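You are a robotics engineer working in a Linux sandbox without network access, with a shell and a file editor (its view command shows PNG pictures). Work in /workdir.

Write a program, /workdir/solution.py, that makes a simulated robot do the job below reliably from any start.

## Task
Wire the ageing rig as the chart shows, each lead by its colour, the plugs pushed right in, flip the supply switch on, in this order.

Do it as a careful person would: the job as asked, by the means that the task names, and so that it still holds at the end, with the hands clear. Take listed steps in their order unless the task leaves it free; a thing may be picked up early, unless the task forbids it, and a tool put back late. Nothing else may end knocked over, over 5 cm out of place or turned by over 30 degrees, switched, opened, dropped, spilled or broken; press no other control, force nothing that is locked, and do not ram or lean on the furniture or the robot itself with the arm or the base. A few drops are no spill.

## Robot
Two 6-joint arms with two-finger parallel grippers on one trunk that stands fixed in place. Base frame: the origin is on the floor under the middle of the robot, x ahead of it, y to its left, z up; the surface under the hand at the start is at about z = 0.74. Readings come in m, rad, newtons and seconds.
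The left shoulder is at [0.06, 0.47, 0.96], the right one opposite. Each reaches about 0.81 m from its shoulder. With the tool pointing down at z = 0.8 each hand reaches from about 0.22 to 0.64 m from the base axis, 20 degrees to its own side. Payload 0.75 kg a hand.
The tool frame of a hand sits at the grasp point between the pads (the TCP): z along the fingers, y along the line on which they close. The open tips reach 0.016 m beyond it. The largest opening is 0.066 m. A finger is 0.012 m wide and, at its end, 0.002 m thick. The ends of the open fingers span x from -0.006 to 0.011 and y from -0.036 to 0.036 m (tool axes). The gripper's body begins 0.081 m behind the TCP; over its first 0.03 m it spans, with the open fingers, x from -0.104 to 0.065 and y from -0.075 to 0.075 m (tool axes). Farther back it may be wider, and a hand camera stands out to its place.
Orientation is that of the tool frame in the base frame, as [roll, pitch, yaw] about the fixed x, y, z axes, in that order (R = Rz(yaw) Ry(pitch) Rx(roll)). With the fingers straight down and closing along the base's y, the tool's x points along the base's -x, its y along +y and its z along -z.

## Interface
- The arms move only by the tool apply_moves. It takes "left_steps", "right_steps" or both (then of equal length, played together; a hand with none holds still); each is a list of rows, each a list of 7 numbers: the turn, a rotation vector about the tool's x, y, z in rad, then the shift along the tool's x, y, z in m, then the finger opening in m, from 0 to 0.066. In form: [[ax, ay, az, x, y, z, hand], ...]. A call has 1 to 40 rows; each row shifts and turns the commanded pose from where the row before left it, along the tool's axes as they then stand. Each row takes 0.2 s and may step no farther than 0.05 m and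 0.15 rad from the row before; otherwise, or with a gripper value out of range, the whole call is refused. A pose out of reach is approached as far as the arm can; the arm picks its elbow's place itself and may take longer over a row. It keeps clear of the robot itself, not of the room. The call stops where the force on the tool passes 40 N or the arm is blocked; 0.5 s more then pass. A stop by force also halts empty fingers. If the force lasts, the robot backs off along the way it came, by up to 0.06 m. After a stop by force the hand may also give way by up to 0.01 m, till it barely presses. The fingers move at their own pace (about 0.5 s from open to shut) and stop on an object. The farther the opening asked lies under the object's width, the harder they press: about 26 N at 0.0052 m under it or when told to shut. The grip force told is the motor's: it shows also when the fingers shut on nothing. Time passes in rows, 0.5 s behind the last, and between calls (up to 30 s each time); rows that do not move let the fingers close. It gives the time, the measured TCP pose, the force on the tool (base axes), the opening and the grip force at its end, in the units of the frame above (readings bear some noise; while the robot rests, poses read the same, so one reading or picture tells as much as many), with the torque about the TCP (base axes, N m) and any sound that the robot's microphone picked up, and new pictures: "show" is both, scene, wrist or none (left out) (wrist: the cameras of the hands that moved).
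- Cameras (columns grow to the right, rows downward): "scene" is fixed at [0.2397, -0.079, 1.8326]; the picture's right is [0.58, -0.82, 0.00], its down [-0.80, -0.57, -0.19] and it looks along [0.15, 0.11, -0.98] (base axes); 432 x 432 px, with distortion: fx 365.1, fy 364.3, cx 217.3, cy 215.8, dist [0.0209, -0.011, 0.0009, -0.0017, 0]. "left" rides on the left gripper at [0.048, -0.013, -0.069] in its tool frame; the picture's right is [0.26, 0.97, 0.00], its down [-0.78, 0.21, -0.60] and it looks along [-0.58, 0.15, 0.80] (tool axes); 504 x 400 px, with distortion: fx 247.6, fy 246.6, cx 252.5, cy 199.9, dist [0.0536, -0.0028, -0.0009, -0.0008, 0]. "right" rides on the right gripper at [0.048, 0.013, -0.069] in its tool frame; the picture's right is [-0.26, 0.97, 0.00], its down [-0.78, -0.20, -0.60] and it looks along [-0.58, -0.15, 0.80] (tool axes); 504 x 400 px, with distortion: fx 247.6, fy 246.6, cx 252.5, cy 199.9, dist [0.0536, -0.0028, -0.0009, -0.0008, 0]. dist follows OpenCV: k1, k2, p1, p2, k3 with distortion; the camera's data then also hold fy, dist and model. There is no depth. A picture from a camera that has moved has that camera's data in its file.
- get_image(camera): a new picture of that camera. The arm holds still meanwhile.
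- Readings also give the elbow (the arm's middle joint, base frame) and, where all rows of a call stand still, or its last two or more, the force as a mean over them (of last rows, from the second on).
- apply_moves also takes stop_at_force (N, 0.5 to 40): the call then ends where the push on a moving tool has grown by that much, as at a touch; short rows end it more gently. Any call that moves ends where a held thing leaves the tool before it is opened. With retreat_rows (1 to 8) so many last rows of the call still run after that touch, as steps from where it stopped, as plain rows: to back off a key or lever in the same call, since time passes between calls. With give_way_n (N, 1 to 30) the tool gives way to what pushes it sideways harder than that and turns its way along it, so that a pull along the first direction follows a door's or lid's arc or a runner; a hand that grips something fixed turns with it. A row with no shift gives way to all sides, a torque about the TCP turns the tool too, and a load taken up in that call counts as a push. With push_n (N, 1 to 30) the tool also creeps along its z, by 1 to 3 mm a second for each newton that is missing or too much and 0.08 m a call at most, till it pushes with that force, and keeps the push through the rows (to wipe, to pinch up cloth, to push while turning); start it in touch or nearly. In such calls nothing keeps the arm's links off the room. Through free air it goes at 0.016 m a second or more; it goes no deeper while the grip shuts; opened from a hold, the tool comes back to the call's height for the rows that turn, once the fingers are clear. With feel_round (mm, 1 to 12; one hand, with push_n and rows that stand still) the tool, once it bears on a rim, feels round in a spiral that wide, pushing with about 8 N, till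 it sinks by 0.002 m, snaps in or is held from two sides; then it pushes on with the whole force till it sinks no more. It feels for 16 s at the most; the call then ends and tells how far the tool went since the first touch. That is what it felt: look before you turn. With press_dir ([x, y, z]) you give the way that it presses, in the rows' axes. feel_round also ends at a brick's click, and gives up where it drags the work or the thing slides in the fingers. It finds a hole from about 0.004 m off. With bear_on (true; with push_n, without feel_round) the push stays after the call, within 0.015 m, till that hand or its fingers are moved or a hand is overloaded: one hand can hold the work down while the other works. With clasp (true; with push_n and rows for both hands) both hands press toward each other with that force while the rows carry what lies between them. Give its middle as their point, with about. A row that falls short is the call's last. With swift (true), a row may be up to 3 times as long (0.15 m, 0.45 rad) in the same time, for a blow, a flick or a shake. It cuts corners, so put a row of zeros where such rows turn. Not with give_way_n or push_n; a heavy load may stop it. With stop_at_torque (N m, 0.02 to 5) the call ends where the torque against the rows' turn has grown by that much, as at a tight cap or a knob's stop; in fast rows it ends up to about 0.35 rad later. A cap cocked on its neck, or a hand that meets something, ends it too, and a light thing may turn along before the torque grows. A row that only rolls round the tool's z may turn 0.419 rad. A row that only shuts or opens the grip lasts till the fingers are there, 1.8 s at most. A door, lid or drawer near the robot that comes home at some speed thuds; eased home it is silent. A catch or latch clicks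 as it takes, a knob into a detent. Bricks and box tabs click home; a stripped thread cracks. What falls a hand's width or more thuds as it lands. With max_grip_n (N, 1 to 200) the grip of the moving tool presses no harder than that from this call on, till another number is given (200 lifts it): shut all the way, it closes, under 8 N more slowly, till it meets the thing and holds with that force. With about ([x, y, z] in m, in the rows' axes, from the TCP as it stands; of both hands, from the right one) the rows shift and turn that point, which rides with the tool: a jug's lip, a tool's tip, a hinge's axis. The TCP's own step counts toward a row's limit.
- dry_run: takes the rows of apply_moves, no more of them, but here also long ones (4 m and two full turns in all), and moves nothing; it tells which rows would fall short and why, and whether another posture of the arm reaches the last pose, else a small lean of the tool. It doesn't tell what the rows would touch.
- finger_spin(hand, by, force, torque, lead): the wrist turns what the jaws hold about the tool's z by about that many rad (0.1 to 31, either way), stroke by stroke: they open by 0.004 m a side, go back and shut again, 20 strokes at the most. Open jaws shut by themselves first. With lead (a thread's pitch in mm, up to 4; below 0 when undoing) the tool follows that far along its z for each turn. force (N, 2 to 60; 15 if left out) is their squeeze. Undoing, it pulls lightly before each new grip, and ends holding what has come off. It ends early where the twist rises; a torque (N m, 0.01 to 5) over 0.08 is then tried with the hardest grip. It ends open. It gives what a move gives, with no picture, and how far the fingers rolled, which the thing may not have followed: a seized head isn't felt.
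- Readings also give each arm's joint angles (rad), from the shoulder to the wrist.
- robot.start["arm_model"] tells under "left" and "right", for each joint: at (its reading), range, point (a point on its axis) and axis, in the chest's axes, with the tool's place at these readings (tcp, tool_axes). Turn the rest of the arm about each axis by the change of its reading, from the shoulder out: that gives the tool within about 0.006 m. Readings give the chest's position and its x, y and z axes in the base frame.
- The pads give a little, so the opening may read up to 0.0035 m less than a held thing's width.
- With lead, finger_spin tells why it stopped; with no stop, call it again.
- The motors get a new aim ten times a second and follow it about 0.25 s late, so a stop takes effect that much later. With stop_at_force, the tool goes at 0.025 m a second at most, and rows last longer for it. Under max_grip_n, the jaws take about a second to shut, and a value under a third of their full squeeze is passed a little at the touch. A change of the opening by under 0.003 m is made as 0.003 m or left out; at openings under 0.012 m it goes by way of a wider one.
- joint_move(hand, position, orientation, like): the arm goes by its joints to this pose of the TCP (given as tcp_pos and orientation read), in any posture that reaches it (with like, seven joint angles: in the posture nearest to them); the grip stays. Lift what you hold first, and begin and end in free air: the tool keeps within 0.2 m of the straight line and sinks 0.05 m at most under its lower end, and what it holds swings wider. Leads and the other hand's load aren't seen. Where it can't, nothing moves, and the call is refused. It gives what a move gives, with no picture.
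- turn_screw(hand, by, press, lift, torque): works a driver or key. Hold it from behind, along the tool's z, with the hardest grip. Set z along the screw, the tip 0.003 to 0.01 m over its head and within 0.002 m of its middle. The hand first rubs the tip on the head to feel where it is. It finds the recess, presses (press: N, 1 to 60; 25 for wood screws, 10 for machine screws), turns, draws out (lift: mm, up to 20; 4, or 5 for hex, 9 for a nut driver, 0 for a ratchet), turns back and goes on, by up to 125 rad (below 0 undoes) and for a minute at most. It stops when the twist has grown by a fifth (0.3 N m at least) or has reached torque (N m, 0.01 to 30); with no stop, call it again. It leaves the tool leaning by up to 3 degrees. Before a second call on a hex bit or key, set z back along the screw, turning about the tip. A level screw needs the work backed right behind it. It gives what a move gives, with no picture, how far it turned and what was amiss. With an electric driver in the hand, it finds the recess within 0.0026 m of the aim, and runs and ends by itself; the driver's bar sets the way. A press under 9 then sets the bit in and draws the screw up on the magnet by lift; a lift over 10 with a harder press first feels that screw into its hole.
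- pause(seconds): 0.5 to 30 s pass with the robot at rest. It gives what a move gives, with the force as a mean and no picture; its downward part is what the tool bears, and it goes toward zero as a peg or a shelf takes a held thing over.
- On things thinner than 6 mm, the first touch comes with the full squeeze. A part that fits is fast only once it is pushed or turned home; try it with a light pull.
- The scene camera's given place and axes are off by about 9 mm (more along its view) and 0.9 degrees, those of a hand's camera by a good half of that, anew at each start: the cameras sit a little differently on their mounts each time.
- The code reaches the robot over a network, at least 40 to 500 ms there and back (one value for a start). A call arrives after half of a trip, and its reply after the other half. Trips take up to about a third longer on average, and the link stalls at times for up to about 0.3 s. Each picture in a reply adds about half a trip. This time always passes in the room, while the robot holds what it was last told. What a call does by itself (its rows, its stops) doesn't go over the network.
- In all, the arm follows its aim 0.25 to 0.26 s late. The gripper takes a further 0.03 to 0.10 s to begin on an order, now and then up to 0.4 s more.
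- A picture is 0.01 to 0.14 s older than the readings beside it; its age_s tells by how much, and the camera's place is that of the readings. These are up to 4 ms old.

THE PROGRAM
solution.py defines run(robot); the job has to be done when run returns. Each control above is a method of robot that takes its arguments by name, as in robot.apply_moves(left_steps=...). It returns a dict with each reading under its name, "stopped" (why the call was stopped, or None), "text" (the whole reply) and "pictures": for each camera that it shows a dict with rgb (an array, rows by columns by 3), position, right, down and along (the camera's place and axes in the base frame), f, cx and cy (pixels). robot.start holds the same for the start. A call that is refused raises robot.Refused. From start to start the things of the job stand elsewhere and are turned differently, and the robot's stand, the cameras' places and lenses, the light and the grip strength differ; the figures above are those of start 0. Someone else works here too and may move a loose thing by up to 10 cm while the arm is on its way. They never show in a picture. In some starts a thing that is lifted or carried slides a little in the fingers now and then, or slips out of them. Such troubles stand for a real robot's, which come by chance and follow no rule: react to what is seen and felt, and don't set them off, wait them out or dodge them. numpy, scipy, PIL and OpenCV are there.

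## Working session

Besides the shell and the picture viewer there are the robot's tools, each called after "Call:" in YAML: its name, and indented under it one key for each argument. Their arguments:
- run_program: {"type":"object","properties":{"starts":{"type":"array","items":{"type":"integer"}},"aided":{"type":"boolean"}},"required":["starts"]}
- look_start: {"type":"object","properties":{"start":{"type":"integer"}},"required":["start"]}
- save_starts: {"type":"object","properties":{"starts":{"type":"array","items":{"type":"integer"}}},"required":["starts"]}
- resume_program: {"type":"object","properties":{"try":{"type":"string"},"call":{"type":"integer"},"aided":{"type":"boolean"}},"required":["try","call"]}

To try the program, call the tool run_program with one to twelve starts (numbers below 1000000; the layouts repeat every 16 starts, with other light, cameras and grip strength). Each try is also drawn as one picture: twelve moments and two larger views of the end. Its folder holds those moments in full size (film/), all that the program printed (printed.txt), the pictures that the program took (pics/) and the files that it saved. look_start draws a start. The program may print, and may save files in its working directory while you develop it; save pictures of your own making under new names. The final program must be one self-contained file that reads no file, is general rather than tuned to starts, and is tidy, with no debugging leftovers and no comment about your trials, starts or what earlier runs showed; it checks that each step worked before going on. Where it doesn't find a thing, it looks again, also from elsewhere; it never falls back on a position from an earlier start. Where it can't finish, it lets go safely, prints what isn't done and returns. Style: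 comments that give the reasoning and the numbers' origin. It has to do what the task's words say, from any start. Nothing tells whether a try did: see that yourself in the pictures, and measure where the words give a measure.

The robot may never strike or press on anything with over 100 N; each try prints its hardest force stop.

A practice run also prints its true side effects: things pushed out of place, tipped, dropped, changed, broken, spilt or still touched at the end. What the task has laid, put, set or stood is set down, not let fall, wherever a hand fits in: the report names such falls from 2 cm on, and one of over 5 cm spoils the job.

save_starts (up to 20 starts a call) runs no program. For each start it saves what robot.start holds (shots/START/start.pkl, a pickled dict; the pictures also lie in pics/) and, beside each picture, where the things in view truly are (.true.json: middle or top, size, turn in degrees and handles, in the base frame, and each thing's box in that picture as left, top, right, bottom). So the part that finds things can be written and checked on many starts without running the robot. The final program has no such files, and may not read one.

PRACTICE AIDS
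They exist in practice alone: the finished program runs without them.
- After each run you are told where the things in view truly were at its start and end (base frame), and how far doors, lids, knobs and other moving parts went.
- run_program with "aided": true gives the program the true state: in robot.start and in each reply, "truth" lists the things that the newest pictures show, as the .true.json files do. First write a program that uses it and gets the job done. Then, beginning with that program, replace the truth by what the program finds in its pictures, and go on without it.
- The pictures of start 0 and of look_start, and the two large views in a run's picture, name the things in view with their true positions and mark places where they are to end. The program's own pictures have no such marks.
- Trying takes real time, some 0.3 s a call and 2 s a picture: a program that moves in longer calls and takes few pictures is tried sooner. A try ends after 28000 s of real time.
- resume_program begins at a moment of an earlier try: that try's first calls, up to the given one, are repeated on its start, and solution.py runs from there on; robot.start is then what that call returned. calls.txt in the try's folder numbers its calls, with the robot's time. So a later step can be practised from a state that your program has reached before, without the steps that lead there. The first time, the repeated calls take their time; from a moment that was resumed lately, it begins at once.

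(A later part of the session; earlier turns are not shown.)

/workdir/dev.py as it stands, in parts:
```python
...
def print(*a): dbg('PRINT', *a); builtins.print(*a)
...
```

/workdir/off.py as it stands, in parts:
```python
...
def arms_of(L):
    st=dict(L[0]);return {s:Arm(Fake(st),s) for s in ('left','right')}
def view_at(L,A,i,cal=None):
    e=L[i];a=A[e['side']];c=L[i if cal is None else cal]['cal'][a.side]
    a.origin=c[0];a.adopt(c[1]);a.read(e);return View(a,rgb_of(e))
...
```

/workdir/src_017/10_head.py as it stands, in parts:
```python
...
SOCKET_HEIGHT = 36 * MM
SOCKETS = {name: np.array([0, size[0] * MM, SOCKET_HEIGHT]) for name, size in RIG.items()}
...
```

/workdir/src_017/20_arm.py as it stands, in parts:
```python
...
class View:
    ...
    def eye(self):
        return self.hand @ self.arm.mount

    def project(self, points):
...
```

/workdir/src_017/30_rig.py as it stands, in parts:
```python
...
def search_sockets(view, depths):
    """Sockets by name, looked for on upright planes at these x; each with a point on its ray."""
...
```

Call:
run_program:
  starts: [76,77,78,79,80,86,88,89,90,102,105,106]

```text
start 76: the program ran to its end; ended at 81 s after 35 calls; force stops 6, the hardest at 44 N; side effects: none; picture: runs/017_start76/film.png
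truly, at the start (base frame, m): white lead middle [0.349, 0.22, 0.743]; white plug middle [0.458, 0.288, 0.746], turned -76.0 degrees; white plug middle [0.477, 0.211, 0.746], turned -76.0 degrees; red lead middle [0.345, -0.169, 0.743]; red plug middle [0.473, -0.171, 0.746], turned -109.0 degrees; red plug middle [0.447, -0.247, 0.746], turned -109.0 degrees; yellow lead middle [0.29, 0.063, 0.743]; yellow plug middle [0.412, 0.103, 0.746], turned -90.0 degrees; yellow plug middle [0.412, 0.023, 0.746], turned -90.0 degrees; blue lead middle [0.344, -0.021, 0.743]; blue plug middle [0.475, 0.013, 0.746], turned -105.0 degrees; blue plug middle [0.455, -0.064, 0.746], turned -105.0 degrees; green lead middle [0.299, -0.415, 0.743]; green plug middle [0.379, -0.315, 0.746], turned -57.0 degrees; green plug middle [0.423, -0.382, 0.746], turned -57.0 degrees; supply switch middle [0.574, 0.248, 0.818], slid to 0.0 (shut 0.0, open 0.016)
truly, at the end (base frame, m): white lead middle [0.349, 0.22, 0.743]; white plug middle [0.458, 0.288, 0.746], turned -76.0 degrees; white plug middle [0.477, 0.211, 0.746], turned -76.0 degrees; red lead middle [0.345, -0.169, 0.743]; red plug middle [0.473, -0.171, 0.746], turned -109.0 degrees; red plug middle [0.447, -0.247, 0.746], turned -109.0 degrees; yellow lead middle [0.29, 0.063, 0.743]; yellow plug middle [0.412, 0.103, 0.746], turned -90.0 degrees; yellow plug middle [0.412, 0.023, 0.746], turned -90.0 degrees; blue lead middle [0.344, -0.021, 0.743]; blue plug middle [0.475, 0.013, 0.746], turned -105.0 degrees; blue plug middle [0.455, -0.064, 0.746], turned -105.0 degrees; green lead middle [0.299, -0.415, 0.743]; green plug middle [0.379, -0.315, 0.746], turned -57.0 degrees; green plug middle [0.423, -0.382, 0.746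], turned -57.0 degrees; supply switch middle [0.574, 0.248, 0.818], slid to 0.0 (shut 0.0, open 0.016)
truly, parts that move: supply switch slides from 0 (shut) to 16 (open) mm: 0 at the start, 0 to 0 on the way, 0 at the end
Not finished: the right arm saw too few sockets to calibrate itself. Sockets not wired: OUT, IN, 1, 2, 3, 4, A, B, C, D. The supply is not switched on.

start 77: the program ran to its end; ended at 541 s after 350 calls; force stops 1, the hardest at 40 N; side effects: none; picture: runs/017_start77/film.png
truly, at the start (base frame, m): white lead middle [0.331, 0.109, 0.743]; white plug middle [0.45, 0.155, 0.746], turned -87.0 degrees; white plug middle [0.455, 0.075, 0.746], turned -87.0 degrees; red lead middle [0.364, -0.221, 0.743]; red plug middle [0.485, -0.18, 0.746], turned -86.0 degrees; red plug middle [0.486, -0.259, 0.746], turned -90.0 degrees; yellow lead middle [0.293, 0.081, 0.744]; yellow plug middle [0.418, 0.109, 0.746], turned -93.0 degrees; yellow plug middle [0.411, 0.03, 0.746], turned -96.0 degrees; blue lead middle [0.345, -0.129, 0.743]; blue plug middle [0.452, -0.057, 0.746], turned -71.0 degrees; blue plug middle [0.474, -0.134, 0.746], turned -78.0 degrees; green lead middle [0.364, -0.416, 0.743]; green plug middle [0.465, -0.336, 0.746], turned -69.0 degrees; green plug middle [0.493, -0.411, 0.746], turned -69.0 degrees; supply switch middle [0.574, 0.248, 0.818], slid to 0.0 (shut 0.0, open 0.016)
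truly, at the end (base frame, m): white lead middle [0.398, 0.17, 0.757]; white plug middle [0.517, 0.24, 0.776], turned -90.0 degrees; red lead middle [0.42, -0.103, 0.762]; red plug middle [0.517, -0.247, 0.775], turned -90.0 degrees; yellow lead middle [0.404, -0.098, 0.756]; yellow plug middle [0.517, -0.191, 0.776], turned -90.0 degrees; blue lead middle [0.429, -0.193, 0.764]; blue plug middle [0.516, -0.359, 0.776], turned -90.0 degrees; green lead middle [0.407, -0.191, 0.756]; green plug middle [0.517, -0.303, 0.775], turned -89.0 degrees; supply switch middle [0.574, 0.232, 0.818], slid to 0.016 (shut 0.0, open 0.016); puck light middle [0.405, 0.435, 0.748], turned -90.0 degrees; brown kit box right front ear middle [0.316, 0.569, 0.741], turned to -0.0 degrees (shut 90.0, open 0.0); brown kit box right side middle [0.403, 0.569, 0.741], turned to -0.0 degrees (shut 90.0, open 0.0); brown kit box right back ear middle [0.489, 0.57, 0.741], turned to 0.0 degrees (shut 90.0, open 0.0); brown kit box wall top middle [0.29, 0.68, 0.741], turned to -0.0 degrees (shut 90.0, open 0.0)
truly, parts that move: supply switch slides from 0 (shut) to 16 (open) mm: 0 at the start, 0 to 16 on the way, 16 at the end; brown kit box right front ear turns from 90 (shut) to 0 (open) degrees: -0 at the start, -0 to -0 on the way, -0 at the end; brown kit box right side turns from 90 (shut) to 0 (open) degrees: -0 at the start, -0 to -0 on the way, -0 at the end; brown kit box right back ear turns from 90 (shut) to 0 (open) degrees: 0 at the start, 0 to 0 on the way, 0 at the end; brown kit box right lid wing turns from 90 (shut) to 0 (open) degrees: 0 at the start, 0 to 0 on the way, 0 at the end; brown kit box wall top turns from 90 (shut) to 0 (open) degrees: -0 at the start,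 -0 to -0 on the way, -0 at the end
red lead to 1: no free grip on the plug or its cable is within reach
All five leads are in as the chart shows, and the supply is on.

start 78: the program ran to its end; ended at 1078 s after 619 calls; force stops 1, the hardest at 40 N; side effects: none; picture: runs/017_start78/film.png
truly, at the start (base frame, m): white lead middle [0.338, 0.246, 0.743]; white plug middle [0.466, 0.235, 0.746], turned -113.0 degrees; white plug middle [0.435, 0.161, 0.746], turned -113.0 degrees; red lead middle [0.32, -0.239, 0.743]; red plug middle [0.416, -0.154, 0.746], turned -66.0 degrees; red plug middle [0.448, -0.227, 0.746], turned -66.0 degrees; yellow lead middle [0.348, 0.053, 0.743]; yellow plug middle [0.471, 0.089, 0.746], turned -92.0 degrees; yellow plug middle [0.468, 0.009, 0.746], turned -92.0 degrees; blue lead middle [0.268, 0.009, 0.744]; blue plug middle [0.384, 0.065, 0.746], turned -82.0 degrees; blue plug middle [0.395, -0.014, 0.746], turned -82.0 degrees; green lead middle [0.348, -0.414, 0.743]; green plug middle [0.455, -0.342, 0.746], turned -74.0 degrees; green plug middle [0.477, -0.419, 0.746], turned -74.0 degrees; supply switch middle [0.574, 0.248, 0.818], slid to 0.0 (shut 0.0, open 0.016)
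truly, at the end (base frame, m): white lead middle [0.398, 0.175, 0.757]; white plug middle [0.517, 0.24, 0.776], turned -90.0 degrees; white plug middle [0.517, 0.105, 0.776], turned -90.0 degrees; red lead middle [0.427, -0.088, 0.765]; red plug middle [0.517, 0.051, 0.776], turned -90.0 degrees; red plug middle [0.517, -0.247, 0.775], turned -90.0 degrees; yellow lead middle [0.406, -0.085, 0.757]; yellow plug middle [0.516, 0.009, 0.776], turned -89.0 degrees; yellow plug middle [0.517, -0.191, 0.776], turned -90.0 degrees; blue lead middle [0.433, -0.185, 0.767]; blue plug middle [0.516, -0.034, 0.776], turned -88.0 degrees; blue plug middle [0.517, -0.359, 0.776], turned -90.0 degrees; green lead middle [0.407, -0.189, 0.756]; green plug middle [0.517, -0.075, 0.776], turned -90.0 degrees; green plug middle [0.517, -0.303, 0.776], turned -91.0 degrees; supply switch middle [0.574, 0.232, 0.818], slid to 0.016 (shut 0.0, open 0.016)
truly, parts that move: supply switch slides from 0 (shut) to 16 (open) mm: 0 at the start, 0 to 16 on the way, 16 at the end
blue lead to 3: the plug isn't where it was seen
red lead to 1: a move fell short (out of reach)
blue lead to D: the plug isn't in socket D
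red lead to 1: the plug isn't where it was seen
red lead to 1: the plug isn't where it was seen
red lead to 1: the plug isn't where it was seen
red lead to 1: the fingers shut to 0.0 mm
yellow lead to 2: the plug isn't in socket 2
yellow lead to 2: the plug isn't where it was seen
All five leads are in as the chart shows, and the supply is on.

start 79: the program ran to its end; ended at 517 s after 322 calls; force stops 1, the hardest at 40 N; side effects: none; picture: runs/017_start79/film.png
truly, at the start (base frame, m): white lead middle [0.281, 0.242, 0.743]; white plug middle [0.409, 0.261, 0.746], turned -100.0 degrees; white plug middle [0.395, 0.182, 0.746], turned -100.0 degrees; red lead middle [0.357, -0.188, 0.744]; red plug middle [0.474, -0.148, 0.746], turned -86.0 degrees; red plug middle [0.484, -0.215, 0.746], turned -91.0 degrees; yellow lead middle [0.32, 0.007, 0.743]; yellow plug middle [0.414, 0.094, 0.746], turned -65.0 degrees; yellow plug middle [0.448, 0.021, 0.746], turned -65.0 degrees; blue lead middle [0.292, -0.109, 0.743]; blue plug middle [0.392, -0.028, 0.746], turned -70.0 degrees; blue plug middle [0.42, -0.103, 0.746], turned -70.0 degrees; green lead middle [0.335, -0.244, 0.743]; green plug middle [0.451, -0.184, 0.746], turned -80.0 degrees; green plug middle [0.461, -0.264, 0.746], turned -81.0 degrees; supply switch middle [0.574, 0.248, 0.818], slid to 0.0 (shut 0.0, open 0.016)
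truly, at the end (base frame, m): white lead middle [0.398, 0.169, 0.757]; white plug middle [0.517, 0.24, 0.775], turned -90.0 degrees; white plug middle [0.517, 0.105, 0.776], turned -90.0 degrees; red lead middle [0.429, -0.116, 0.76]; red plug middle [0.516, 0.05, 0.776], turned -85.0 degrees; red plug middle [0.517, -0.247, 0.775], turned -90.0 degrees; yellow lead middle [0.403, -0.093, 0.757]; yellow plug middle [0.517, 0.009, 0.776], turned -90.0 degrees; yellow plug middle [0.517, -0.191, 0.775], turned -90.0 degrees; blue lead middle [0.431, -0.187, 0.762]; blue plug middle [0.517, -0.033, 0.776], turned -89.0 degrees; blue plug middle [0.517, -0.358, 0.776], turned -92.0 degrees; green lead middle [0.416, -0.166, 0.756]; green plug middle [0.517, -0.075, 0.776], turned -89.0 degrees; green plug middle [0.517, -0.303, 0.776], turned -90.0 degrees; supply switch middle [0.574, 0.232, 0.818], slid to 0.016 (shut 0.0, open 0.016)
truly, parts that move: supply switch slides from 0 (shut) to 16 (open) mm: 0 at the start, 0 to 16 on the way, 16 at the end
All five leads are in as the chart shows, and the supply is on.

start 80: the program ran to its end; ended at 1043 s after 559 calls; force stops 0; side effects: none; picture: runs/017_start80/film.png
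truly, at the start (base frame, m): white lead middle [0.354, 0.272, 0.743]; white plug middle [0.468, 0.338, 0.746], turned -78.0 degrees; white plug middle [0.479, 0.26, 0.746], turned -77.0 degrees; red lead middle [0.335, -0.207, 0.743]; red plug middle [0.442, -0.137, 0.746], turned -75.0 degrees; red plug middle [0.463, -0.214, 0.746], turned -75.0 degrees; yellow lead middle [0.342, 0.197, 0.744]; yellow plug middle [0.466, 0.213, 0.746], turned -101.0 degrees; yellow plug middle [0.459, 0.143, 0.746], turned -99.0 degrees; blue lead middle [0.264, -0.003, 0.743]; blue plug middle [0.373, 0.065, 0.746], turned -76.0 degrees; blue plug middle [0.393, -0.013, 0.746], turned -76.0 degrees; green lead middle [0.329, -0.349, 0.743]; green plug middle [0.449, -0.303, 0.746], turned -87.0 degrees; green plug middle [0.453, -0.383, 0.746], turned -87.0 degrees; supply switch middle [0.574, 0.248, 0.818], slid to 0.0 (shut 0.0, open 0.016)
truly, at the end (base frame, m): white lead middle [0.398, 0.161, 0.758]; white plug middle [0.516, 0.239, 0.776], turned -88.0 degrees; white plug middle [0.516, 0.105, 0.777], turned -91.0 degrees; red lead middle [0.424, -0.107, 0.759]; red plug middle [0.516, 0.05, 0.776], turned -87.0 degrees; red plug middle [0.517, -0.247, 0.776], turned -90.0 degrees; yellow lead middle [0.421, -0.084, 0.762]; yellow plug middle [0.517, 0.009, 0.776], turned 90.0 degrees; yellow plug middle [0.517, -0.191, 0.776], turned 89.0 degrees; blue lead middle [0.429, -0.197, 0.763]; blue plug middle [0.516, -0.034, 0.777], turned -88.0 degrees; blue plug middle [0.516, -0.359, 0.776], turned -91.0 degrees; green lead middle [0.407, -0.188, 0.755]; green plug middle [0.517, -0.075, 0.776], turned -89.0 degrees; green plug middle [0.517, -0.303, 0.776],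 turned -90.0 degrees; supply switch middle [0.574, 0.232, 0.818], slid to 0.016 (shut 0.0, open 0.016)
truly, parts that move: supply switch slides from 0 (shut) to 16 (open) mm: 0 at the start, 0 to 16 on the way, 16 at the end
white lead to OUT: the plug isn't in socket OUT
blue lead to 3: the plug isn't where it was seen
yellow lead to A: no free grip on the plug or its cable is within reach
yellow lead to A: no free grip on the plug or its cable is within reach
yellow lead to A: a move fell short (out of reach)
yellow lead to A: a move fell short (out of reach)
white lead to IN: the plug isn't in socket IN
yellow lead to 2: the plug isn't where it was seen
All five leads are in as the chart shows, and the supply is on.

start 86: the program ran to its end; ended at 675 s after 385 calls; force stops 0; side effects: none; picture: runs/017_start86/film.png
truly, at the start (base frame, m): white lead middle [0.358, 0.306, 0.743]; white plug middle [0.486, 0.314, 0.746], turned -105.0 degrees; white plug middle [0.466, 0.236, 0.746], turned -105.0 degrees; red lead middle [0.267, -0.182, 0.744]; red plug middle [0.396, -0.177, 0.747], turned -105.0 degrees; red plug middle [0.373, -0.254, 0.747], turned -105.0 degrees; yellow lead middle [0.288, 0.047, 0.743]; yellow plug middle [0.404, 0.1, 0.746], turned -84.0 degrees; yellow plug middle [0.413, 0.021, 0.746], turned -84.0 degrees; blue lead middle [0.316, -0.123, 0.744]; blue plug middle [0.414, -0.04, 0.746], turned -68.0 degrees; blue plug middle [0.445, -0.114, 0.746], turned -68.0 degrees; green lead middle [0.361, -0.279, 0.743]; green plug middle [0.484, -0.241, 0.746], turned -91.0 degrees; green plug middle [0.482, -0.321, 0.746], turned -91.0 degrees; supply switch middle [0.574, 0.248, 0.818], slid to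 0.0 (shut 0.0, open 0.016)
truly, at the end (base frame, m): white lead middle [0.398, 0.17, 0.756]; white plug middle [0.517, 0.24, 0.775], turned -90.0 degrees; white plug middle [0.517, 0.105, 0.776], turned -90.0 degrees; red lead middle [0.45, -0.115, 0.778]; red plug middle [0.516, 0.049, 0.776], turned -84.0 degrees; red plug middle [0.517, -0.247, 0.776], turned -90.0 degrees; yellow lead middle [0.43, -0.114, 0.767]; yellow plug middle [0.517, 0.009, 0.776], turned -89.0 degrees; yellow plug middle [0.517, -0.191, 0.776], turned -90.0 degrees; blue lead middle [0.445, -0.177, 0.77]; blue plug middle [0.517, -0.033, 0.776], turned -89.0 degrees; blue plug middle [0.516, -0.357, 0.776], turned -96.0 degrees; green lead middle [0.433, -0.152, 0.769]; green plug middle [0.517, -0.075, 0.776], turned -90.0 degrees; green plug middle [0.517, -0.303, 0.776], turned -91.0 degrees; supply switch middle [0.574, 0.232, 0.818], slid to 0.016 (shut 0.0, open 0.016)
truly, parts that move: supply switch slides from 0 (shut) to 16 (open) mm: 0 at the start, 0 to 16 on the way, 16 at the end; brown kit box right front ear turns from 90 (shut) to 0 (open) degrees: -0 at the start, -0 to -0 on the way, -0 at the end; brown kit box right back ear turns from 90 (shut) to 0 (open) degrees: 0 at the start, 0 to 0 on the way, 0 at the end; brown kit box right side turns from 90 (shut) to 0 (open) degrees: -0 at the start, -0 to -0 on the way, -0 at the end
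green lead to C: the plug isn't where it was seen
red lead to 1: the plug isn't where it was seen
red lead to 1: the plug isn't where it was seen
All five leads are in as the chart shows, and the supply is on.

start 88: the program ran to its end; ended at 683 s after 393 calls; force stops 1, the hardest at 40 N; side effects: none; picture: runs/017_start88/film.png
truly, at the start (base frame, m): white lead middle [0.32, 0.144, 0.743]; white plug middle [0.415, 0.23, 0.746], turned -66.0 degrees; white plug middle [0.448, 0.157, 0.746], turned -66.0 degrees; red lead middle [0.286, -0.133, 0.743]; red plug middle [0.425, -0.125, 0.746], turned -99.0 degrees; red plug middle [0.386, -0.16, 0.746], turned -78.0 degrees; yellow lead middle [0.318, 0.103, 0.743]; yellow plug middle [0.447, 0.101, 0.746], turned -109.0 degrees; yellow plug middle [0.42, 0.025, 0.746], turned -109.0 degrees; blue lead middle [0.357, -0.018, 0.743]; blue plug middle [0.486, -0.023, 0.746], turned -110.0 degrees; blue plug middle [0.458, -0.098, 0.746], turned -112.0 degrees; green lead middle [0.265, -0.271, 0.743]; green plug middle [0.39, -0.3, 0.746], turned -121.0 degrees; green plug middle [0.349, -0.369, 0.746], turned -121.0 degrees; supply switch middle [0.574, 0.248, 0.818], slid to 0.0 (shut 0.0, open 0.016)
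truly, at the end (base frame, m): white lead middle [0.449, 0.103, 0.764]; white plug middle [0.517, 0.24, 0.776], turned -89.0 degrees; white plug middle [0.516, 0.104, 0.776], turned -86.0 degrees; red lead middle [0.421, -0.099, 0.759]; red plug middle [0.516, 0.05, 0.776], turned -85.0 degrees; red plug middle [0.517, -0.247, 0.776], turned -90.0 degrees; yellow lead middle [0.405, -0.084, 0.754]; yellow plug middle [0.516, 0.009, 0.776], turned -91.0 degrees; yellow plug middle [0.517, -0.191, 0.776], turned -90.0 degrees; blue lead middle [0.43, -0.196, 0.76]; blue plug middle [0.517, -0.033, 0.776], turned -89.0 degrees; blue plug middle [0.517, -0.359, 0.776], turned -90.0 degrees; green lead middle [0.431, -0.195, 0.763]; green plug middle [0.517, -0.303, 0.776], turned -90.0 degrees; green plug middle [0.517, -0.075, 0.776], turned -89.0 degrees; supply switch middle [0.574, 0.232, 0.818], slid to 0.016 (shut 0.0, open 0.016)
truly, parts that move: supply switch slides from 0 (shut) to 16 (open) mm: 0 at the start, 0 to 16 on the way, 16 at the end
yellow lead to 2: the fingers shut to 0.0 mm
yellow lead to 2: the plug isn't where it was seen
green lead to C: the plug isn't where it was seen
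All five leads are in as the chart shows, and the supply is on.

start 89: the program ran to its end; ended at 806 s after 471 calls; force stops 0; side effects: none; picture: runs/017_start89/film.png
truly, at the start (base frame, m): white lead middle [0.297, 0.273, 0.743]; white plug middle [0.425, 0.261, 0.746], turned -114.0 degrees; white plug middle [0.393, 0.187, 0.746], turned -114.0 degrees; red lead middle [0.358, -0.231, 0.743]; red plug middle [0.471, -0.17, 0.746], turned -79.0 degrees; red plug middle [0.485, -0.248, 0.746], turned -79.0 degrees; yellow lead middle [0.302, 0.006, 0.744]; yellow plug middle [0.39, 0.098, 0.746], turned -62.0 degrees; yellow plug middle [0.43, 0.028, 0.746], turned -64.0 degrees; blue lead middle [0.27, -0.045, 0.743]; blue plug middle [0.398, -0.037, 0.747], turned -105.0 degrees; blue plug middle [0.378, -0.114, 0.746], turned -105.0 degrees; green lead middle [0.31, -0.382, 0.743]; green plug middle [0.399, -0.289, 0.746], turned -62.0 degrees; green plug middle [0.437, -0.36, 0.746], turned -62.0 degrees; supply switch middle [0.574, 0.248, 0.818], slid to 0.0 (shut 0.0, open 0.016)
truly, at the end (base frame, m): white lead middle [0.398, 0.17, 0.756]; white plug middle [0.517, 0.24, 0.776], turned -90.0 degrees; white plug middle [0.517, 0.105, 0.775], turned -90.0 degrees; red lead middle [0.451, -0.094, 0.762]; red plug middle [0.517, 0.051, 0.776], turned -88.0 degrees; red plug middle [0.517, -0.247, 0.776], turned -91.0 degrees; yellow lead middle [0.424, -0.111, 0.766]; blue lead middle [0.45, -0.175, 0.767]; blue plug middle [0.517, -0.359, 0.776], turned -90.0 degrees; green lead middle [0.407, -0.186, 0.756]; green plug middle [0.517, -0.075, 0.776], turned -90.0 degrees; green plug middle [0.517, -0.303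, 0.776], turned -90.0 degrees; supply switch middle [0.574, 0.232, 0.818], slid to 0.016 (shut 0.0, open 0.016); puck light middle [0.405, 0.435, 0.748], turned -90.0 degrees
truly, parts that move: supply switch slides from 0 (shut) to 16 (open) mm: 0 at the start, 0 to 16 on the way, 16 at the end
yellow lead to A: the plug isn't where it was seen
yellow lead to 2: the plug isn't where it was seen
red lead to 1: a move fell short (out of reach)
red lead to 1: the plug isn't where it was seen
All five leads are in as the chart shows, and the supply is on.

start 90: the program ran to its end; ended at 548 s after 334 calls; force stops 0; side effects: none; picture: runs/017_start90/film.png
truly, at the start (base frame, m): white lead middle [0.288, 0.175, 0.743]; white plug middle [0.387, 0.257, 0.746], turned -68.0 degrees; white plug middle [0.416, 0.183, 0.746], turned -68.0 degrees; red lead middle [0.318, -0.242, 0.743]; red plug middle [0.419, -0.162, 0.746], turned -70.0 degrees; red plug middle [0.447, -0.238, 0.746], turned -70.0 degrees; yellow lead middle [0.307, 0.02, 0.744]; yellow plug middle [0.415, 0.1, 0.746], turned -66.0 degrees; yellow plug middle [0.429, 0.022, 0.746], turned -68.0 degrees; blue lead middle [0.283, -0.071, 0.744]; blue plug middle [0.397, -0.04, 0.747], turned -101.0 degrees; blue plug middle [0.412, -0.118, 0.746], turned -95.0 degrees; green lead middle [0.297, -0.383, 0.743]; green plug middle [0.413, -0.327, 0.746], turned -83.0 degrees; green plug middle [0.423, -0.407, 0.746], turned -83.0 degrees; supply switch middle [0.574, 0.248, 0.818], slid to 0.0 (shut 0.0, open 0.016)
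truly, at the end (base frame, m): white lead middle [0.398, 0.169, 0.756]; white plug middle [0.517, 0.24, 0.775], turned -90.0 degrees; white plug middle [0.517, 0.105, 0.775], turned -90.0 degrees; red lead middle [0.422, -0.105, 0.758]; red plug middle [0.516, 0.05, 0.776], turned -86.0 degrees; red plug middle [0.517, -0.247, 0.776], turned -90.0 degrees; yellow lead middle [0.45, -0.146, 0.759]; yellow plug middle [0.517, 0.009, 0.776], turned -90.0 degrees; yellow plug middle [0.517, -0.191, 0.776], turned -90.0 degrees; blue lead middle [0.453, -0.196, 0.767]; blue plug middle [0.517, -0.034, 0.776], turned -88.0 degrees; blue plug middle [0.517, -0.358, 0.776], turned 88.0 degrees; green lead middle [0.407, -0.187, 0.756]; green plug middle [0.517, -0.075, 0.776], turned -90.0 degrees; green plug middle [0.517, -0.303, 0.776], turned -90.0 degrees; supply switch middle [0.574, 0.232, 0.818], slid to 0.016 (shut 0.0, open 0.016)
truly, parts that move: supply switch slides from 0 (shut) to 16 (open) mm: 0 at the start, 0 to 16 on the way, 16 at the end; brown kit box right front ear turns from 90 (shut) to 0 (open) degrees: -0 at the start, -0 to -0 on the way, -0 at the end
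green lead to C: the plug isn't where it was seen
red lead to 1: the plug isn't where it was seen
All five leads are in as the chart shows, and the supply is on.

start 102: the program ran to its end; ended at 1709 s after 867 calls; force stops 0; side effects: none; picture: runs/017_start102/film.png
truly, at the start (base frame, m): white lead middle [0.358, 0.306, 0.743]; white plug middle [0.486, 0.314, 0.746], turned -105.0 degrees; white plug middle [0.466, 0.236, 0.746], turned -105.0 degrees; red lead middle [0.267, -0.182, 0.744]; red plug middle [0.396, -0.177, 0.747], turned -105.0 degrees; red plug middle [0.373, -0.254, 0.747], turned -105.0 degrees; yellow lead middle [0.288, 0.047, 0.743]; yellow plug middle [0.404, 0.1, 0.746], turned -84.0 degrees; yellow plug middle [0.413, 0.021, 0.746], turned -84.0 degrees; blue lead middle [0.316, -0.123, 0.744]; blue plug middle [0.414, -0.04, 0.746], turned -68.0 degrees; blue plug middle [0.445, -0.114, 0.746], turned -68.0 degrees; green lead middle [0.361, -0.279, 0.743]; green plug middle [0.484, -0.241, 0.746], turned -91.0 degrees; green plug middle [0.482, -0.321, 0.746], turned -91.0 degrees; supply switch middle [0.574, 0.248, 0.818], slid to 0.0 (shut 0.0, open 0.016)
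truly, at the end (base frame, m): white lead middle [0.398, 0.17, 0.757]; white plug middle [0.517, 0.24, 0.776], turned -90.0 degrees; white plug middle [0.517, 0.105, 0.776], turned -90.0 degrees; red lead middle [0.389, -0.134, 0.757]; red plug middle [0.368, -0.078, 0.761], turned 140.0 degrees; red plug middle [0.516, -0.246, 0.776], turned -92.0 degrees; yellow lead middle [0.409, -0.106, 0.761]; yellow plug middle [0.516, 0.008, 0.776], turned -89.0 degrees; yellow plug middle [0.517, -0.191, 0.775], turned -90.0 degrees; blue lead middle [0.435, -0.182, 0.758]; blue plug middle [0.517, -0.034, 0.776], turned -88.0 degrees; blue plug middle [0.516, -0.357, 0.776], turned -96.0 degrees; green lead middle [0.423, -0.157, 0.758]; green plug middle [0.517, -0.075, 0.776], turned -90.0 degrees; green plug middle [0.517, -0.302, 0.776], turned -92.0 degrees; supply switch middle [0.574, 0.248, 0.818], slid to 0.0 (shut 0.0, open 0.016)
truly, parts that move: supply switch slides from 0 (shut) to 16 (open) mm: 0 at the start, 0 to 0 on the way, 0 at the end; brown kit box right front ear turns from 90 (shut) to 0 (open) degrees: -0 at the start, -0 to -0 on the way, -0 at the end; brown kit box right side turns from 90 (shut) to 0 (open) degrees: -0 at the start, -0 to -0 on the way, -0 at the end; brown kit box right back ear turns from 90 (shut) to 0 (open) degrees: 0 at the start, 0 to 0 on the way, 0 at the end
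d to 1: the plug isn't where it was seen
red lead to 1: no part of the cable lies free
red lead to 1: the plug isn't where it was seen
red lead to 1: the plug isn't where it was seen
red lead to 1: the plug isn't where it was seen
red lead to 1: no part of the cable lies free
red lead to 1: the plug isn't where it was seen
red lead to 1: the plug isn't where it was seen
red lead to 1: the plug isn't where it was seen
red lead to 1: the plug isn't where it was seen
red lead to 1: no part of the cable lies free
red lead to 1: the plug isn't where it was seen
red lead to 1: the plug isn't where it was seen
red lead to 1: the plug isn't where it was seen
red lead to 1: the plug isn't where it was seen
red lead to 1: no part of the cable lies free
red lead to 1: the plug isn't where it was seen
red lead to 1: the plug isn't where it was seen
red lead to 1: the plug isn't where it was seen
red lead to 1: the plug isn't where it was seen
red lead to 1: no part of the cable lies free
red lead to 1: the plug isn't where it was seen
red lead to 1: the plug isn't where it was seen
red lead to 1: the plug isn't where it was seen
red lead to 1: the plug isn't where it was seen
red lead to 1: no part of the cable lies free
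red lead to 1: the plug isn't where it was seen
red lead to 1: the plug isn't where it was seen
red lead to 1: the plug isn't where it was seen
red lead to 1: the plug isn't where it was seen
red lead to 1: no part of the cable lies free
red lead to 1: the plug isn't where it was seen
red lead to 1: the plug isn't where it was seen
red lead to 1: the plug isn't where it was seen
red lead to 1: the plug isn't where it was seen
red lead to 1: no part of the cable lies free
red lead to 1: the plug isn't where it was seen
red lead to 1: the plug isn't where it was seen
red lead to 1: the plug isn't where it was seen
red lead to 1: the plug isn't where it was seen
red lead to 1: no part of the cable lies free
red lead to 1: the plug isn't where it was seen
red lead to 1: the plug isn't where it was seen
red lead to 1: the plug isn't where it was seen
red lead to 1: the plug isn't where it was seen
red lead to 1: no part of the cable lies free
red lead to 1: the plug isn't where it was seen
red lead to 1: the plug isn't where it was seen
red lead to 1: the plug isn't where it was seen
red lead to 1: the plug isn't where it was seen
red lead to 1: no part of the cable lies free
Not finished: dev time cap. Sockets not wired: 1. The supply is not switched on.

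start 105: the program ran to its end; ended at 666 s after 371 calls; force stops 1, the hardest at 40 N; side effects: none; picture: runs/017_start105/film.png
truly, at the start (base frame, m): white lead middle [0.297, 0.273, 0.743]; white plug middle [0.425, 0.261, 0.746], turned -113.0 degrees; white plug middle [0.393, 0.187, 0.746], turned -113.0 degrees; red lead middle [0.358, -0.231, 0.743]; red plug middle [0.471, -0.17, 0.746], turned -79.0 degrees; red plug middle [0.485, -0.248, 0.746], turned -79.0 degrees; yellow lead middle [0.302, 0.006, 0.744]; yellow plug middle [0.39, 0.098, 0.746], turned -62.0 degrees; yellow plug middle [0.43, 0.028, 0.746], turned -64.0 degrees; blue lead middle [0.27, -0.045, 0.743]; blue plug middle [0.398, -0.036, 0.747], turned -105.0 degrees; blue plug middle [0.378, -0.114, 0.746], turned -105.0 degrees; green lead middle [0.31, -0.382, 0.743]; green plug middle [0.399, -0.289, 0.746], turned -62.0 degrees; green plug middle [0.437, -0.36, 0.746], turned -62.0 degrees; supply switch middle [0.574, 0.248, 0.818], slid to 0.0 (shut 0.0, open 0.016)
truly, at the end (base frame, m): white lead middle [0.398, 0.17, 0.755]; white plug middle [0.516, 0.24, 0.775], turned -91.0 degrees; white plug middle [0.517, 0.105, 0.775], turned -90.0 degrees; red lead middle [0.421, -0.105, 0.759]; red plug middle [0.516, 0.05, 0.776], turned -86.0 degrees; red plug middle [0.517, -0.247, 0.776], turned -90.0 degrees; yellow lead middle [0.416, -0.105, 0.755]; yellow plug middle [0.516, 0.008, 0.776], turned -88.0 degrees; yellow plug middle [0.517, -0.19, 0.776], turned -92.0 degrees; blue lead middle [0.441, -0.2, 0.758]; blue plug middle [0.516, -0.034, 0.776], turned -87.0 degrees; blue plug middle [0.517, -0.359, 0.776], turned -90.0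 degrees; green lead middle [0.421, -0.204, 0.756]; green plug middle [0.517, -0.075, 0.776], turned -89.0 degrees; green plug middle [0.517, -0.303, 0.776], turned -90.0 degrees; supply switch middle [0.574, 0.232, 0.818], slid to 0.016 (shut 0.0, open 0.016)
truly, parts that move: supply switch slides from 0 (shut) to 16 (open) mm: 0 at the start, 0 to 16 on the way, 16 at the end; brown kit box right front ear turns from 90 (shut) to 0 (open) degrees: -0 at the start, -0 to -0 on the way, -0 at the end; brown kit box right side turns from 90 (shut) to 0 (open) degrees: -0 at the start, -0 to -0 on the way, -0 at the end; brown kit box right back ear turns from 90 (shut) to 0 (open) degrees: 0 at the start, 0 to 0 on the way, 0 at the end
yellow lead to A: the plug isn't where it was seen
All five leads are in as the chart shows, and the supply is on.

start 106: the program ran to its end; ended at 1279 s after 678 calls; force stops 3, the hardest at 40 N; side effects: none; picture: runs/017_start106/film.png
truly, at the start (base frame, m): white lead middle [0.288, 0.175, 0.743]; white plug middle [0.387, 0.257, 0.746], turned -68.0 degrees; white plug middle [0.416, 0.183, 0.746], turned -68.0 degrees; red lead middle [0.318, -0.242, 0.743]; red plug middle [0.419, -0.162, 0.746], turned -70.0 degrees; red plug middle [0.447, -0.238, 0.746], turned -70.0 degrees; yellow lead middle [0.307, 0.02, 0.744]; yellow plug middle [0.415, 0.1, 0.746], turned -66.0 degrees; yellow plug middle [0.429, 0.022, 0.746], turned -68.0 degrees; blue lead middle [0.283, -0.071, 0.744]; blue plug middle [0.397, -0.04, 0.747], turned -101.0 degrees; blue plug middle [0.412, -0.118, 0.746], turned -95.0 degrees; green lead middle [0.297, -0.383, 0.743]; green plug middle [0.413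, -0.327, 0.746], turned -83.0 degrees; green plug middle [0.423, -0.407, 0.746], turned -83.0 degrees; supply switch middle [0.574, 0.248, 0.818], slid to 0.0 (shut 0.0, open 0.016)
truly, at the end (base frame, m): white lead middle [0.398, 0.169, 0.756]; white plug middle [0.517, 0.24, 0.775], turned -90.0 degrees; white plug middle [0.517, 0.105, 0.776], turned -90.0 degrees; red lead middle [0.442, -0.102, 0.758]; red plug middle [0.516, 0.051, 0.777], turned -91.0 degrees; red plug middle [0.517, -0.247, 0.776], turned -90.0 degrees; yellow lead middle [0.45, -0.133, 0.763]; blue lead middle [0.454, -0.18, 0.775]; blue plug middle [0.517, -0.359, 0.776], turned 89.0 degrees; green lead middle [0.41, -0.177, 0.759]; green plug middle [0.516, -0.303, 0.776], turned -91.0 degrees; supply switch middle [0.574, 0.232, 0.818], slid to 0.016 (shut 0.0, open 0.016)
truly, parts that move: supply switch slides from 0 (shut) to 16 (open) mm: 0 at the start, 0 to 16 on the way, 16 at the end
green lead to C: the plug isn't where it was seen
blue lead to D: the plug isn't where it was seen
red lead to 1: a move fell short (out of reach)
red lead to 1: the plug isn't where it was seen
red lead to 1: the plug isn't where it was seen
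red lead to 1: the plug isn't where it was seen
red lead to 1: the plug isn't where it was seen
red lead to 1: the fingers shut to 0.0 mm
green lead to 4: the plug isn't in socket 4
green lead to 4: the fingers shut to 0.0 mm
green lead to 4: the plug isn't where it was seen
green lead to 4: the plug isn't where it was seen
All five leads are in as the chart shows, and the supply is on.
```

```bash
cd /workdir && cut -c1-260 runs/017_start76/out.txt | head -40; cat src/30_rig.py | sed -n 75,153p
```

```text
16 t42 loose {'red': [], 'yellow': [(1.44, array([-0.118, -0.002]), 1), (1.28, array([-0.119, -0.082]), 1)], 'green': [], 'blue': [(1.44, array([-0.055, -0.092]), -14)], 'white': [(1.62, array([-0.051,  0.107]), 14), (1.6, array([-0.07 ,  0.185]), 14)]}
19   !! 53.2 stopped in row 18 (right hand): the force on the tool passed its limit at 44 N (the readings are from after the stop); the commanded pose is now the measured one ['stops so far: 1, the hardest at 44 N', 'stopped in row 18 (right hand): the force o
21   !! 56.4 stopped in row 4 (right hand): the force on the tool passed its limit at 44 N (the readings are from after the stop); the commanded pose is now the measured one ['stops so far: 2, the hardest at 44 N', 'stopped in row 4 (right hand): the force on 
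23   !! 59.5 stopped in row 3 (right hand): the force on the tool passed its limit at 40 N (the readings are from after the stop); the commanded pose is now the measured one ['stops so far: 3, the hardest at 44 N', 'stopped in row 3 (right hand): the force on 
25   !! 62.7 stopped in row 4 (right hand): the force on the tool passed its limit at 40 N (the readings are from after the stop); the commanded pose is now the measured one ['stops so far: 4, the hardest at 44 N', 'stopped in row 4 (right hand): the force on 
27   !! 65.8 stopped in row 3 (right hand): the arm was blocked; the commanded pose is now the measured one ['the right wrist leant on something, up to 30 N', 'stops so far: 5, the hardest at 44 N', 'stopped in row 3 (right hand): the arm was blocked; the comm
29   !! 68.9 stopped in row 3 (right hand): the arm was blocked; the commanded pose is now the measured one ['the right wrist leant on something, up to 16 N', 'stops so far: 6, the hardest at 44 N', 'stopped in row 3 (right hand): the arm was blocked; the comm
33 PRINT Not finished: the right arm saw too few sockets to calibrate itself. Sockets not wired: OUT, IN, 1, 2, 3, 4, A, B, C, D. The supply is not switched on.
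34   !! 79.8 stopped in row 5 (right hand): the force on the tool passed its limit at 40 N (the readings are from after the stop); the commanded pose is now the measured one ['stops so far: 7, the hardest at 44 N', 'stopped in row 5 (right hand): the force on 
35   !! 81.3 stopped in row 4 (right hand): the force on the tool passed its limit at 40 N (the readings are from after the stop); the commanded pose is now the measured one ['stops so far: 8, the hardest at 44 N', 'stopped in row 4 (right hand): the force on 


def pinpoint_socket(view, name, reach=6 * MM, least=0.7):
    """Where a socket shows on the rig's front, near where it is expected; or None."""
    patch, points = front_patch(view, SOCKETS[name], reach + 12 * MM, reach + 12 * MM)
    blur = max(0.9 * view.pixel_size(SOCKETS[name]), 0.5 * MM)
    score = likeness(patch, ring_pattern(name == "OUT", blur)) - 0.2 * (name == "OUT")
    _, best, _, peak = cv2.minMaxLoc(score[20:-20, 20:-20])
    column, row = np.add(peak, 20)
    around = score[row - 1:row + 2, column - 1:column + 2]
    if best < max(least, around.max()):
        return None
    across, down = ((c - a) / (4 * b - 2 * a - 2 * c + 1e-9) for a, b, c in (around[1], around[:, 1]))
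    return points[row, column] - RASTER * (across * Y + down * Z)


def note_sockets(view, found):
    view.arm.sightings += [(view.q, SOCKETS[name], view.direction(point))
                           for name, point in found.items() if point is not None]


def find_rig(arm):
    """Look over the table from well above it till two labelled sockets agree on the rig's place."""
    for y, height, tilt in ((0.1, 0.22, 0), (0.2, 0.2, 5), (0.02, 0.2, 5), (0.32, 0.2, 5), (0.15, 0.2, -15)):
        view = arm.look(posture([0.36, arm.sign * y, height], 0, tilt))
        eye = view.eye[:3, 3]
        found = search_sockets(view, eye[0] + np.geomspace(0.12, 0.4, 14))
        origins = [eye + (point - eye) * (SOCKET_HEIGHT - eye[2]) / (point - eye)[2] - SOCKETS[name]
                   for name, point in found.items()]
        for a, b in itertools.combinations(origins, 2):
            if norm(a - b) < 20 * MM:
                note_sockets(view, found)
                arm.origin = arm.origin + (a + b) / 2
                arm.refit(12)
                return view
    raise Stuck(f"the {arm.side} hand's camera finds no labelled sockets")


def note_fingertips(arm, views):
    """The fingers are what stays dark in all views; their corners place the camera on the hand."""
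    brightest = np.max([view.rgb.min(axis=2) for view in views], axis=0)
    view = views[0]
    for side in (1, -1):
        corner = np.array([FINGER_HEEL[0], side * WIDE_OPEN / 2, FINGER_HEEL[2]])
        places = grid(corner - 20 * MM * (X + Y), 0.2 * MM * X, 0.2 * MM * Y, 200, 200)
        patch = view.sample(carry(view.hand, places), brightest).astype(np.uint8)
        _, dark = cv2.threshold(np.minimum(patch, np.percentile(patch, 70).astype(np.uint8)), 0, 1,
                                cv2.THRESH_BINARY_INV | cv2.THRESH_OTSU)
        _, blobs, sizes, _ = cv2.connectedComponentsWithStats(dark)
        finger = places[blobs == 1 + sizes[1:, cv2.CC_STAT_AREA].argmax()]
        seen = finger[(finger @ (X - side * Y)).argmax()]
        arm.fingertips.append((corner, view.direction(carry(view.hand, seen))))


def calibrate(arm):
    """View the sockets on the arm's side in varied postures, from afar first, and fit the
    arm's errors to where they show."""
    views = [find_rig(arm)]
    names = ("OUT", "IN", "1", "2") if arm.side == "left" else ("D", "B", "4", "2")
    # Which socket, mm before and above it, and yaw, tilt and roll as for the left arm.
    for index, back, up, yaw, tilt, roll in (
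            (2, 80, 120, -25, 15, 0), (1, 120, 120, 0, 20, 0), (0, 110, 100, 25, 5, 0), (0, 100, 70, -25, 5, 0),
            (0, 50, 35, 0, 22, 0), (1, 50, 35, 0, 22, 0), (2, 50, 35, 0, 22, -10), (3, 50, 35, 0, 22, -20),
            (3, 140, 60, -10, 22, 0)):
        yaw, roll = arm.sign * yaw, arm.sign * roll
        place = SOCKETS[names[index]] + MM * (up * Z - back * heading(yaw))
        view = arm.look(posture(place, yaw, tilt, roll))
        note_sockets(view, search_sockets(view, view.eye[0, 3] * np.linspace(-0.16, 0.16, 5)))
        arm.refit(6)
        views.append(view)
    arm.sightings = []
    for view in views:
        note_sockets(view, {name: pinpoint_socket(view, name) for name in SOCKETS})
    if len(arm.sightings) < 10:
        raise Stuck(f"the {arm.side} arm saw too few sockets to calibrate itself")
    note_fingertips(arm, views)
    arm.refit(6)
```

View /workdir/runs/017_start76/film.png

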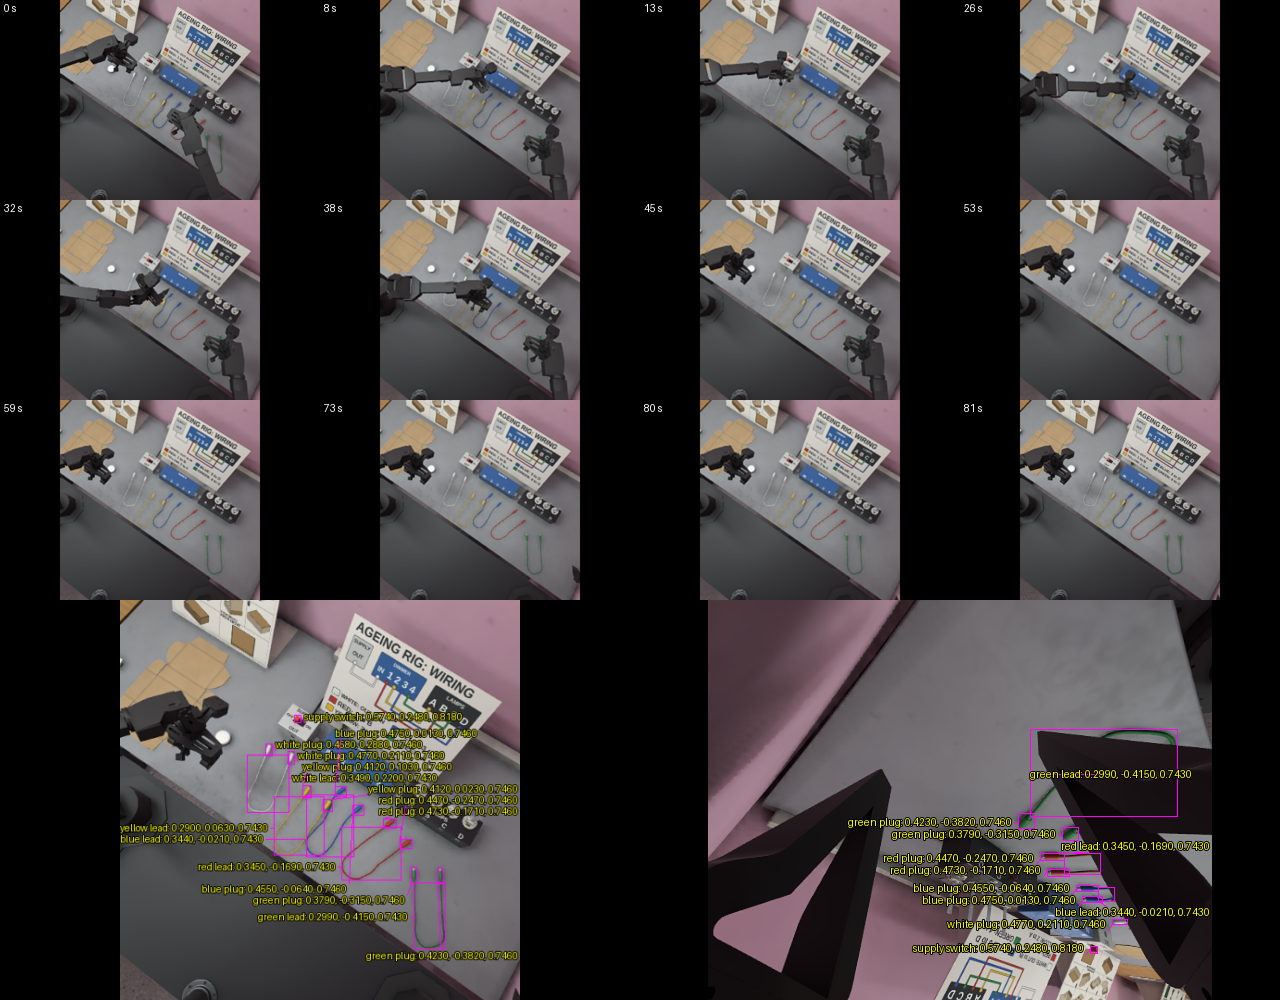

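```bash
cd /workdir && sed -n 1,74p src/30_rig.py; cat > e14.py <<'E'
from d16 import *
L=log('017_start76');A=arms_of(L)
for i in (17,18,19,20): print(i,L[i]['tag'],L[i]['right_tcp_pos'],L[i]['cal']['right'][0],L[i]['cal']['right'][1].round(1))
v=view_at(L,A,18);eye=v.eye[:3,3]
found=search_sockets(v,eye[0]+np.geomspace(.12,.4,14))
im=bgr(v.rgb);im=cv2.resize(im,None,fx=2,fy=2)
for n,p in found.items():
    print(n,eye+(p-eye)*(SOCKET_HEIGHT-eye[2])/(p-eye)[2]-SOCKETS[n]);u=(2*v.project(p)).astype(int);cv2.circle(im,tuple(map(int,u)),8,(0,255,0),1);cv2.putText(im,n,(int(u[0]),int(u[1])+28),0,.6,(0,255,0),2)
cv2.imwrite('v/a.png',im)
E
python3 e14.py
```

```text
# ---------------------------------------------------------------- finding the rig

RASTER = 0.6 * MM  # of rectified pictures of the rig's front


def ring_pattern(light_box, blur):
    """A socket: a dark disc with light rings of 3.8 and 8.9 mm radius."""
    fine = np.arange(-96, 97) * RASTER / 4 / MM
    radius = np.hypot(fine, fine[:, None])
    pattern = 0.7 * (abs(radius - 3.8) < 0.4) + (abs(radius - 8.9) <= 0.5) + light_box * (radius > 9.4)
    return cv2.GaussianBlur(pattern.astype(np.float32), (0, 0), 4 * blur / RASTER)[20:-20:4, 20:-20:4]


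def label_pattern(name, degrees, blur):
    ink = cv2.putText(np.zeros((200, 400), np.uint8), name, (30, 150), cv2.FONT_HERSHEY_SIMPLEX, 4, 255, 20)
    if name == "1":
        cv2.line(ink, (46, 150), (102, 150), 255, 16)  # the rig's 1 stands on a foot
    left, top, width, height = cv2.boundingRect(ink)
    size = np.array(RIG[name][1:]) * MM / RASTER
    canvas = (np.maximum(size, 26) + 10).astype(int)
    linear = cv2.getRotationMatrix2D((0, 0), degrees, 1)[:, :2] * size / (width, height)
    placing = np.c_[linear, canvas / 2 - linear @ (left + width / 2, top + height / 2)]
    ink = cv2.warpAffine(cv2.blur(ink, (4, 4)), placing, canvas).astype(np.float32)
    return cv2.GaussianBlur(-ink if name == "OUT" else ink, (0, 0), blur / RASTER)


def likeness(image, pattern):
    """Correlation with a pattern, at the pattern's middle. Blank areas score nothing."""
    pattern = pattern - pattern.mean()
    size = pattern.shape[::-1]
    variance = cv2.blur(image * image, size) - cv2.blur(image, size) ** 2
    return cv2.filter2D(image, -1, pattern / pattern.std() / pattern.size) / np.sqrt(abs(variance) + 1)


def front_patch(view, middle, half_width, half_height):
    """Red channel (in which the blue box is as dark as the black one), rectified on an
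    upright plane, with the raster's points."""
    columns, rows = int(half_width / RASTER), int(half_height / RASTER)
    points = grid(middle + RASTER * (columns * Y + rows * Z), -RASTER * Y, -RASTER * Z,
                  2 * columns + 1, 2 * rows + 1)
    return view.sample(points, view.rgb[..., 0]), points


def read_label(view, socket):
    """The name written above a socket, or None where no name stands out."""
    patch, _ = front_patch(view, socket + 22 * MM * Z, 27 * MM, 17 * MM)
    row, column = np.array(patch.shape) // 2
    blur = 0.8 * view.pixel_size(socket)
    scores = Counter({
        name: max(likeness(patch, label_pattern(name, degrees, blur))[row - 7:row + 8, column - 8:column + 9].max()
                  for degrees in (-7, 0, 7)) for name in RIG})
    (name, best), (_, second) = scores.most_common(2)
    return name if best > max(0.65, second + 0.03) else None


def search_sockets(view, depths):
    """Sockets by name, looked for on upright planes at these x; each with a point on its ray."""
    eye, hits = view.eye[:3, 3], []
    for x in depths:
        middle = np.array([x, eye[1], SOCKET_HEIGHT])
        distance = norm(middle - eye)
        patch, points = front_patch(view, middle, distance, 0.02 + 0.2 * distance)
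        for light_box in (0, 1):
            # A dark disc on a light box is a plainer pattern and so needs a higher score.
            score = likeness(patch, ring_pattern(light_box, 0.9 * view.pixel_size(middle))) - 0.2 * light_box
            peaks = (score > 0.62) & (score == cv2.dilate(score, np.ones((31, 31), np.uint8)))
            hits += zip(score[peaks], points[peaks])
    found, tried = {}, []
    for _, point in sorted(hits, key=lambda hit: -hit[0]):
        if len(tried) < 12 and all(norm(view.direction(point) - other) > 0.04 for other in tried):
            tried.append(view.direction(point))
            found.setdefault(read_label(view, point), point)
    found.pop(None, None)
    return found
17 <genexpr><park [0.2987, -0.3282, 0.9833] [0.   0.   0.74] [0. 0. 0. 0. 0. 0. 0. 0. 0. 0. 0. 0. 0. 0. 0. 0. 0. 0. 0. 0. 0. 0. 0. 0.]
18 find_rig<calibrate [0.3592, -0.1024, 0.9556] [0.   0.   0.74] [0. 0. 0. 0. 0. 0. 0. 0. 0. 0. 0. 0. 0. 0. 0. 0. 0. 0. 0. 0. 0. 0. 0. 0.]
19 calibrate [0.4735, -0.6405, 0.9794] [0.5001 0.0856 0.74  ] [-2.4  6.1  3.6 -3.2  6.4  1.1 11.4  4.2 -1.5 -0.6  0.1 -8.2  0.1  0.1  0.4  0.8 -0.4  0.1  0.6 -1.7  1.8 -1.  -1.1 -0.7]
20 calibrate [0.4732, -0.6406, 0.9791] [0.5001 0.0856 0.74  ] [-2.4  6.1  3.6 -3.2  6.4  1.1 11.4  4.2 -1.5 -0.6  0.1 -8.2  0.1  0.1  0.4  0.8 -0.4  0.1  0.6 -1.7  1.8 -1.  -1.1 -0.7]
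4 [0.4995 0.0877 0.    ]
3 [0.5008 0.0836 0.    ]
A [0.4956 0.0977 0.    ]
IN [ 0.5666 -0.3875  0.    ]
```

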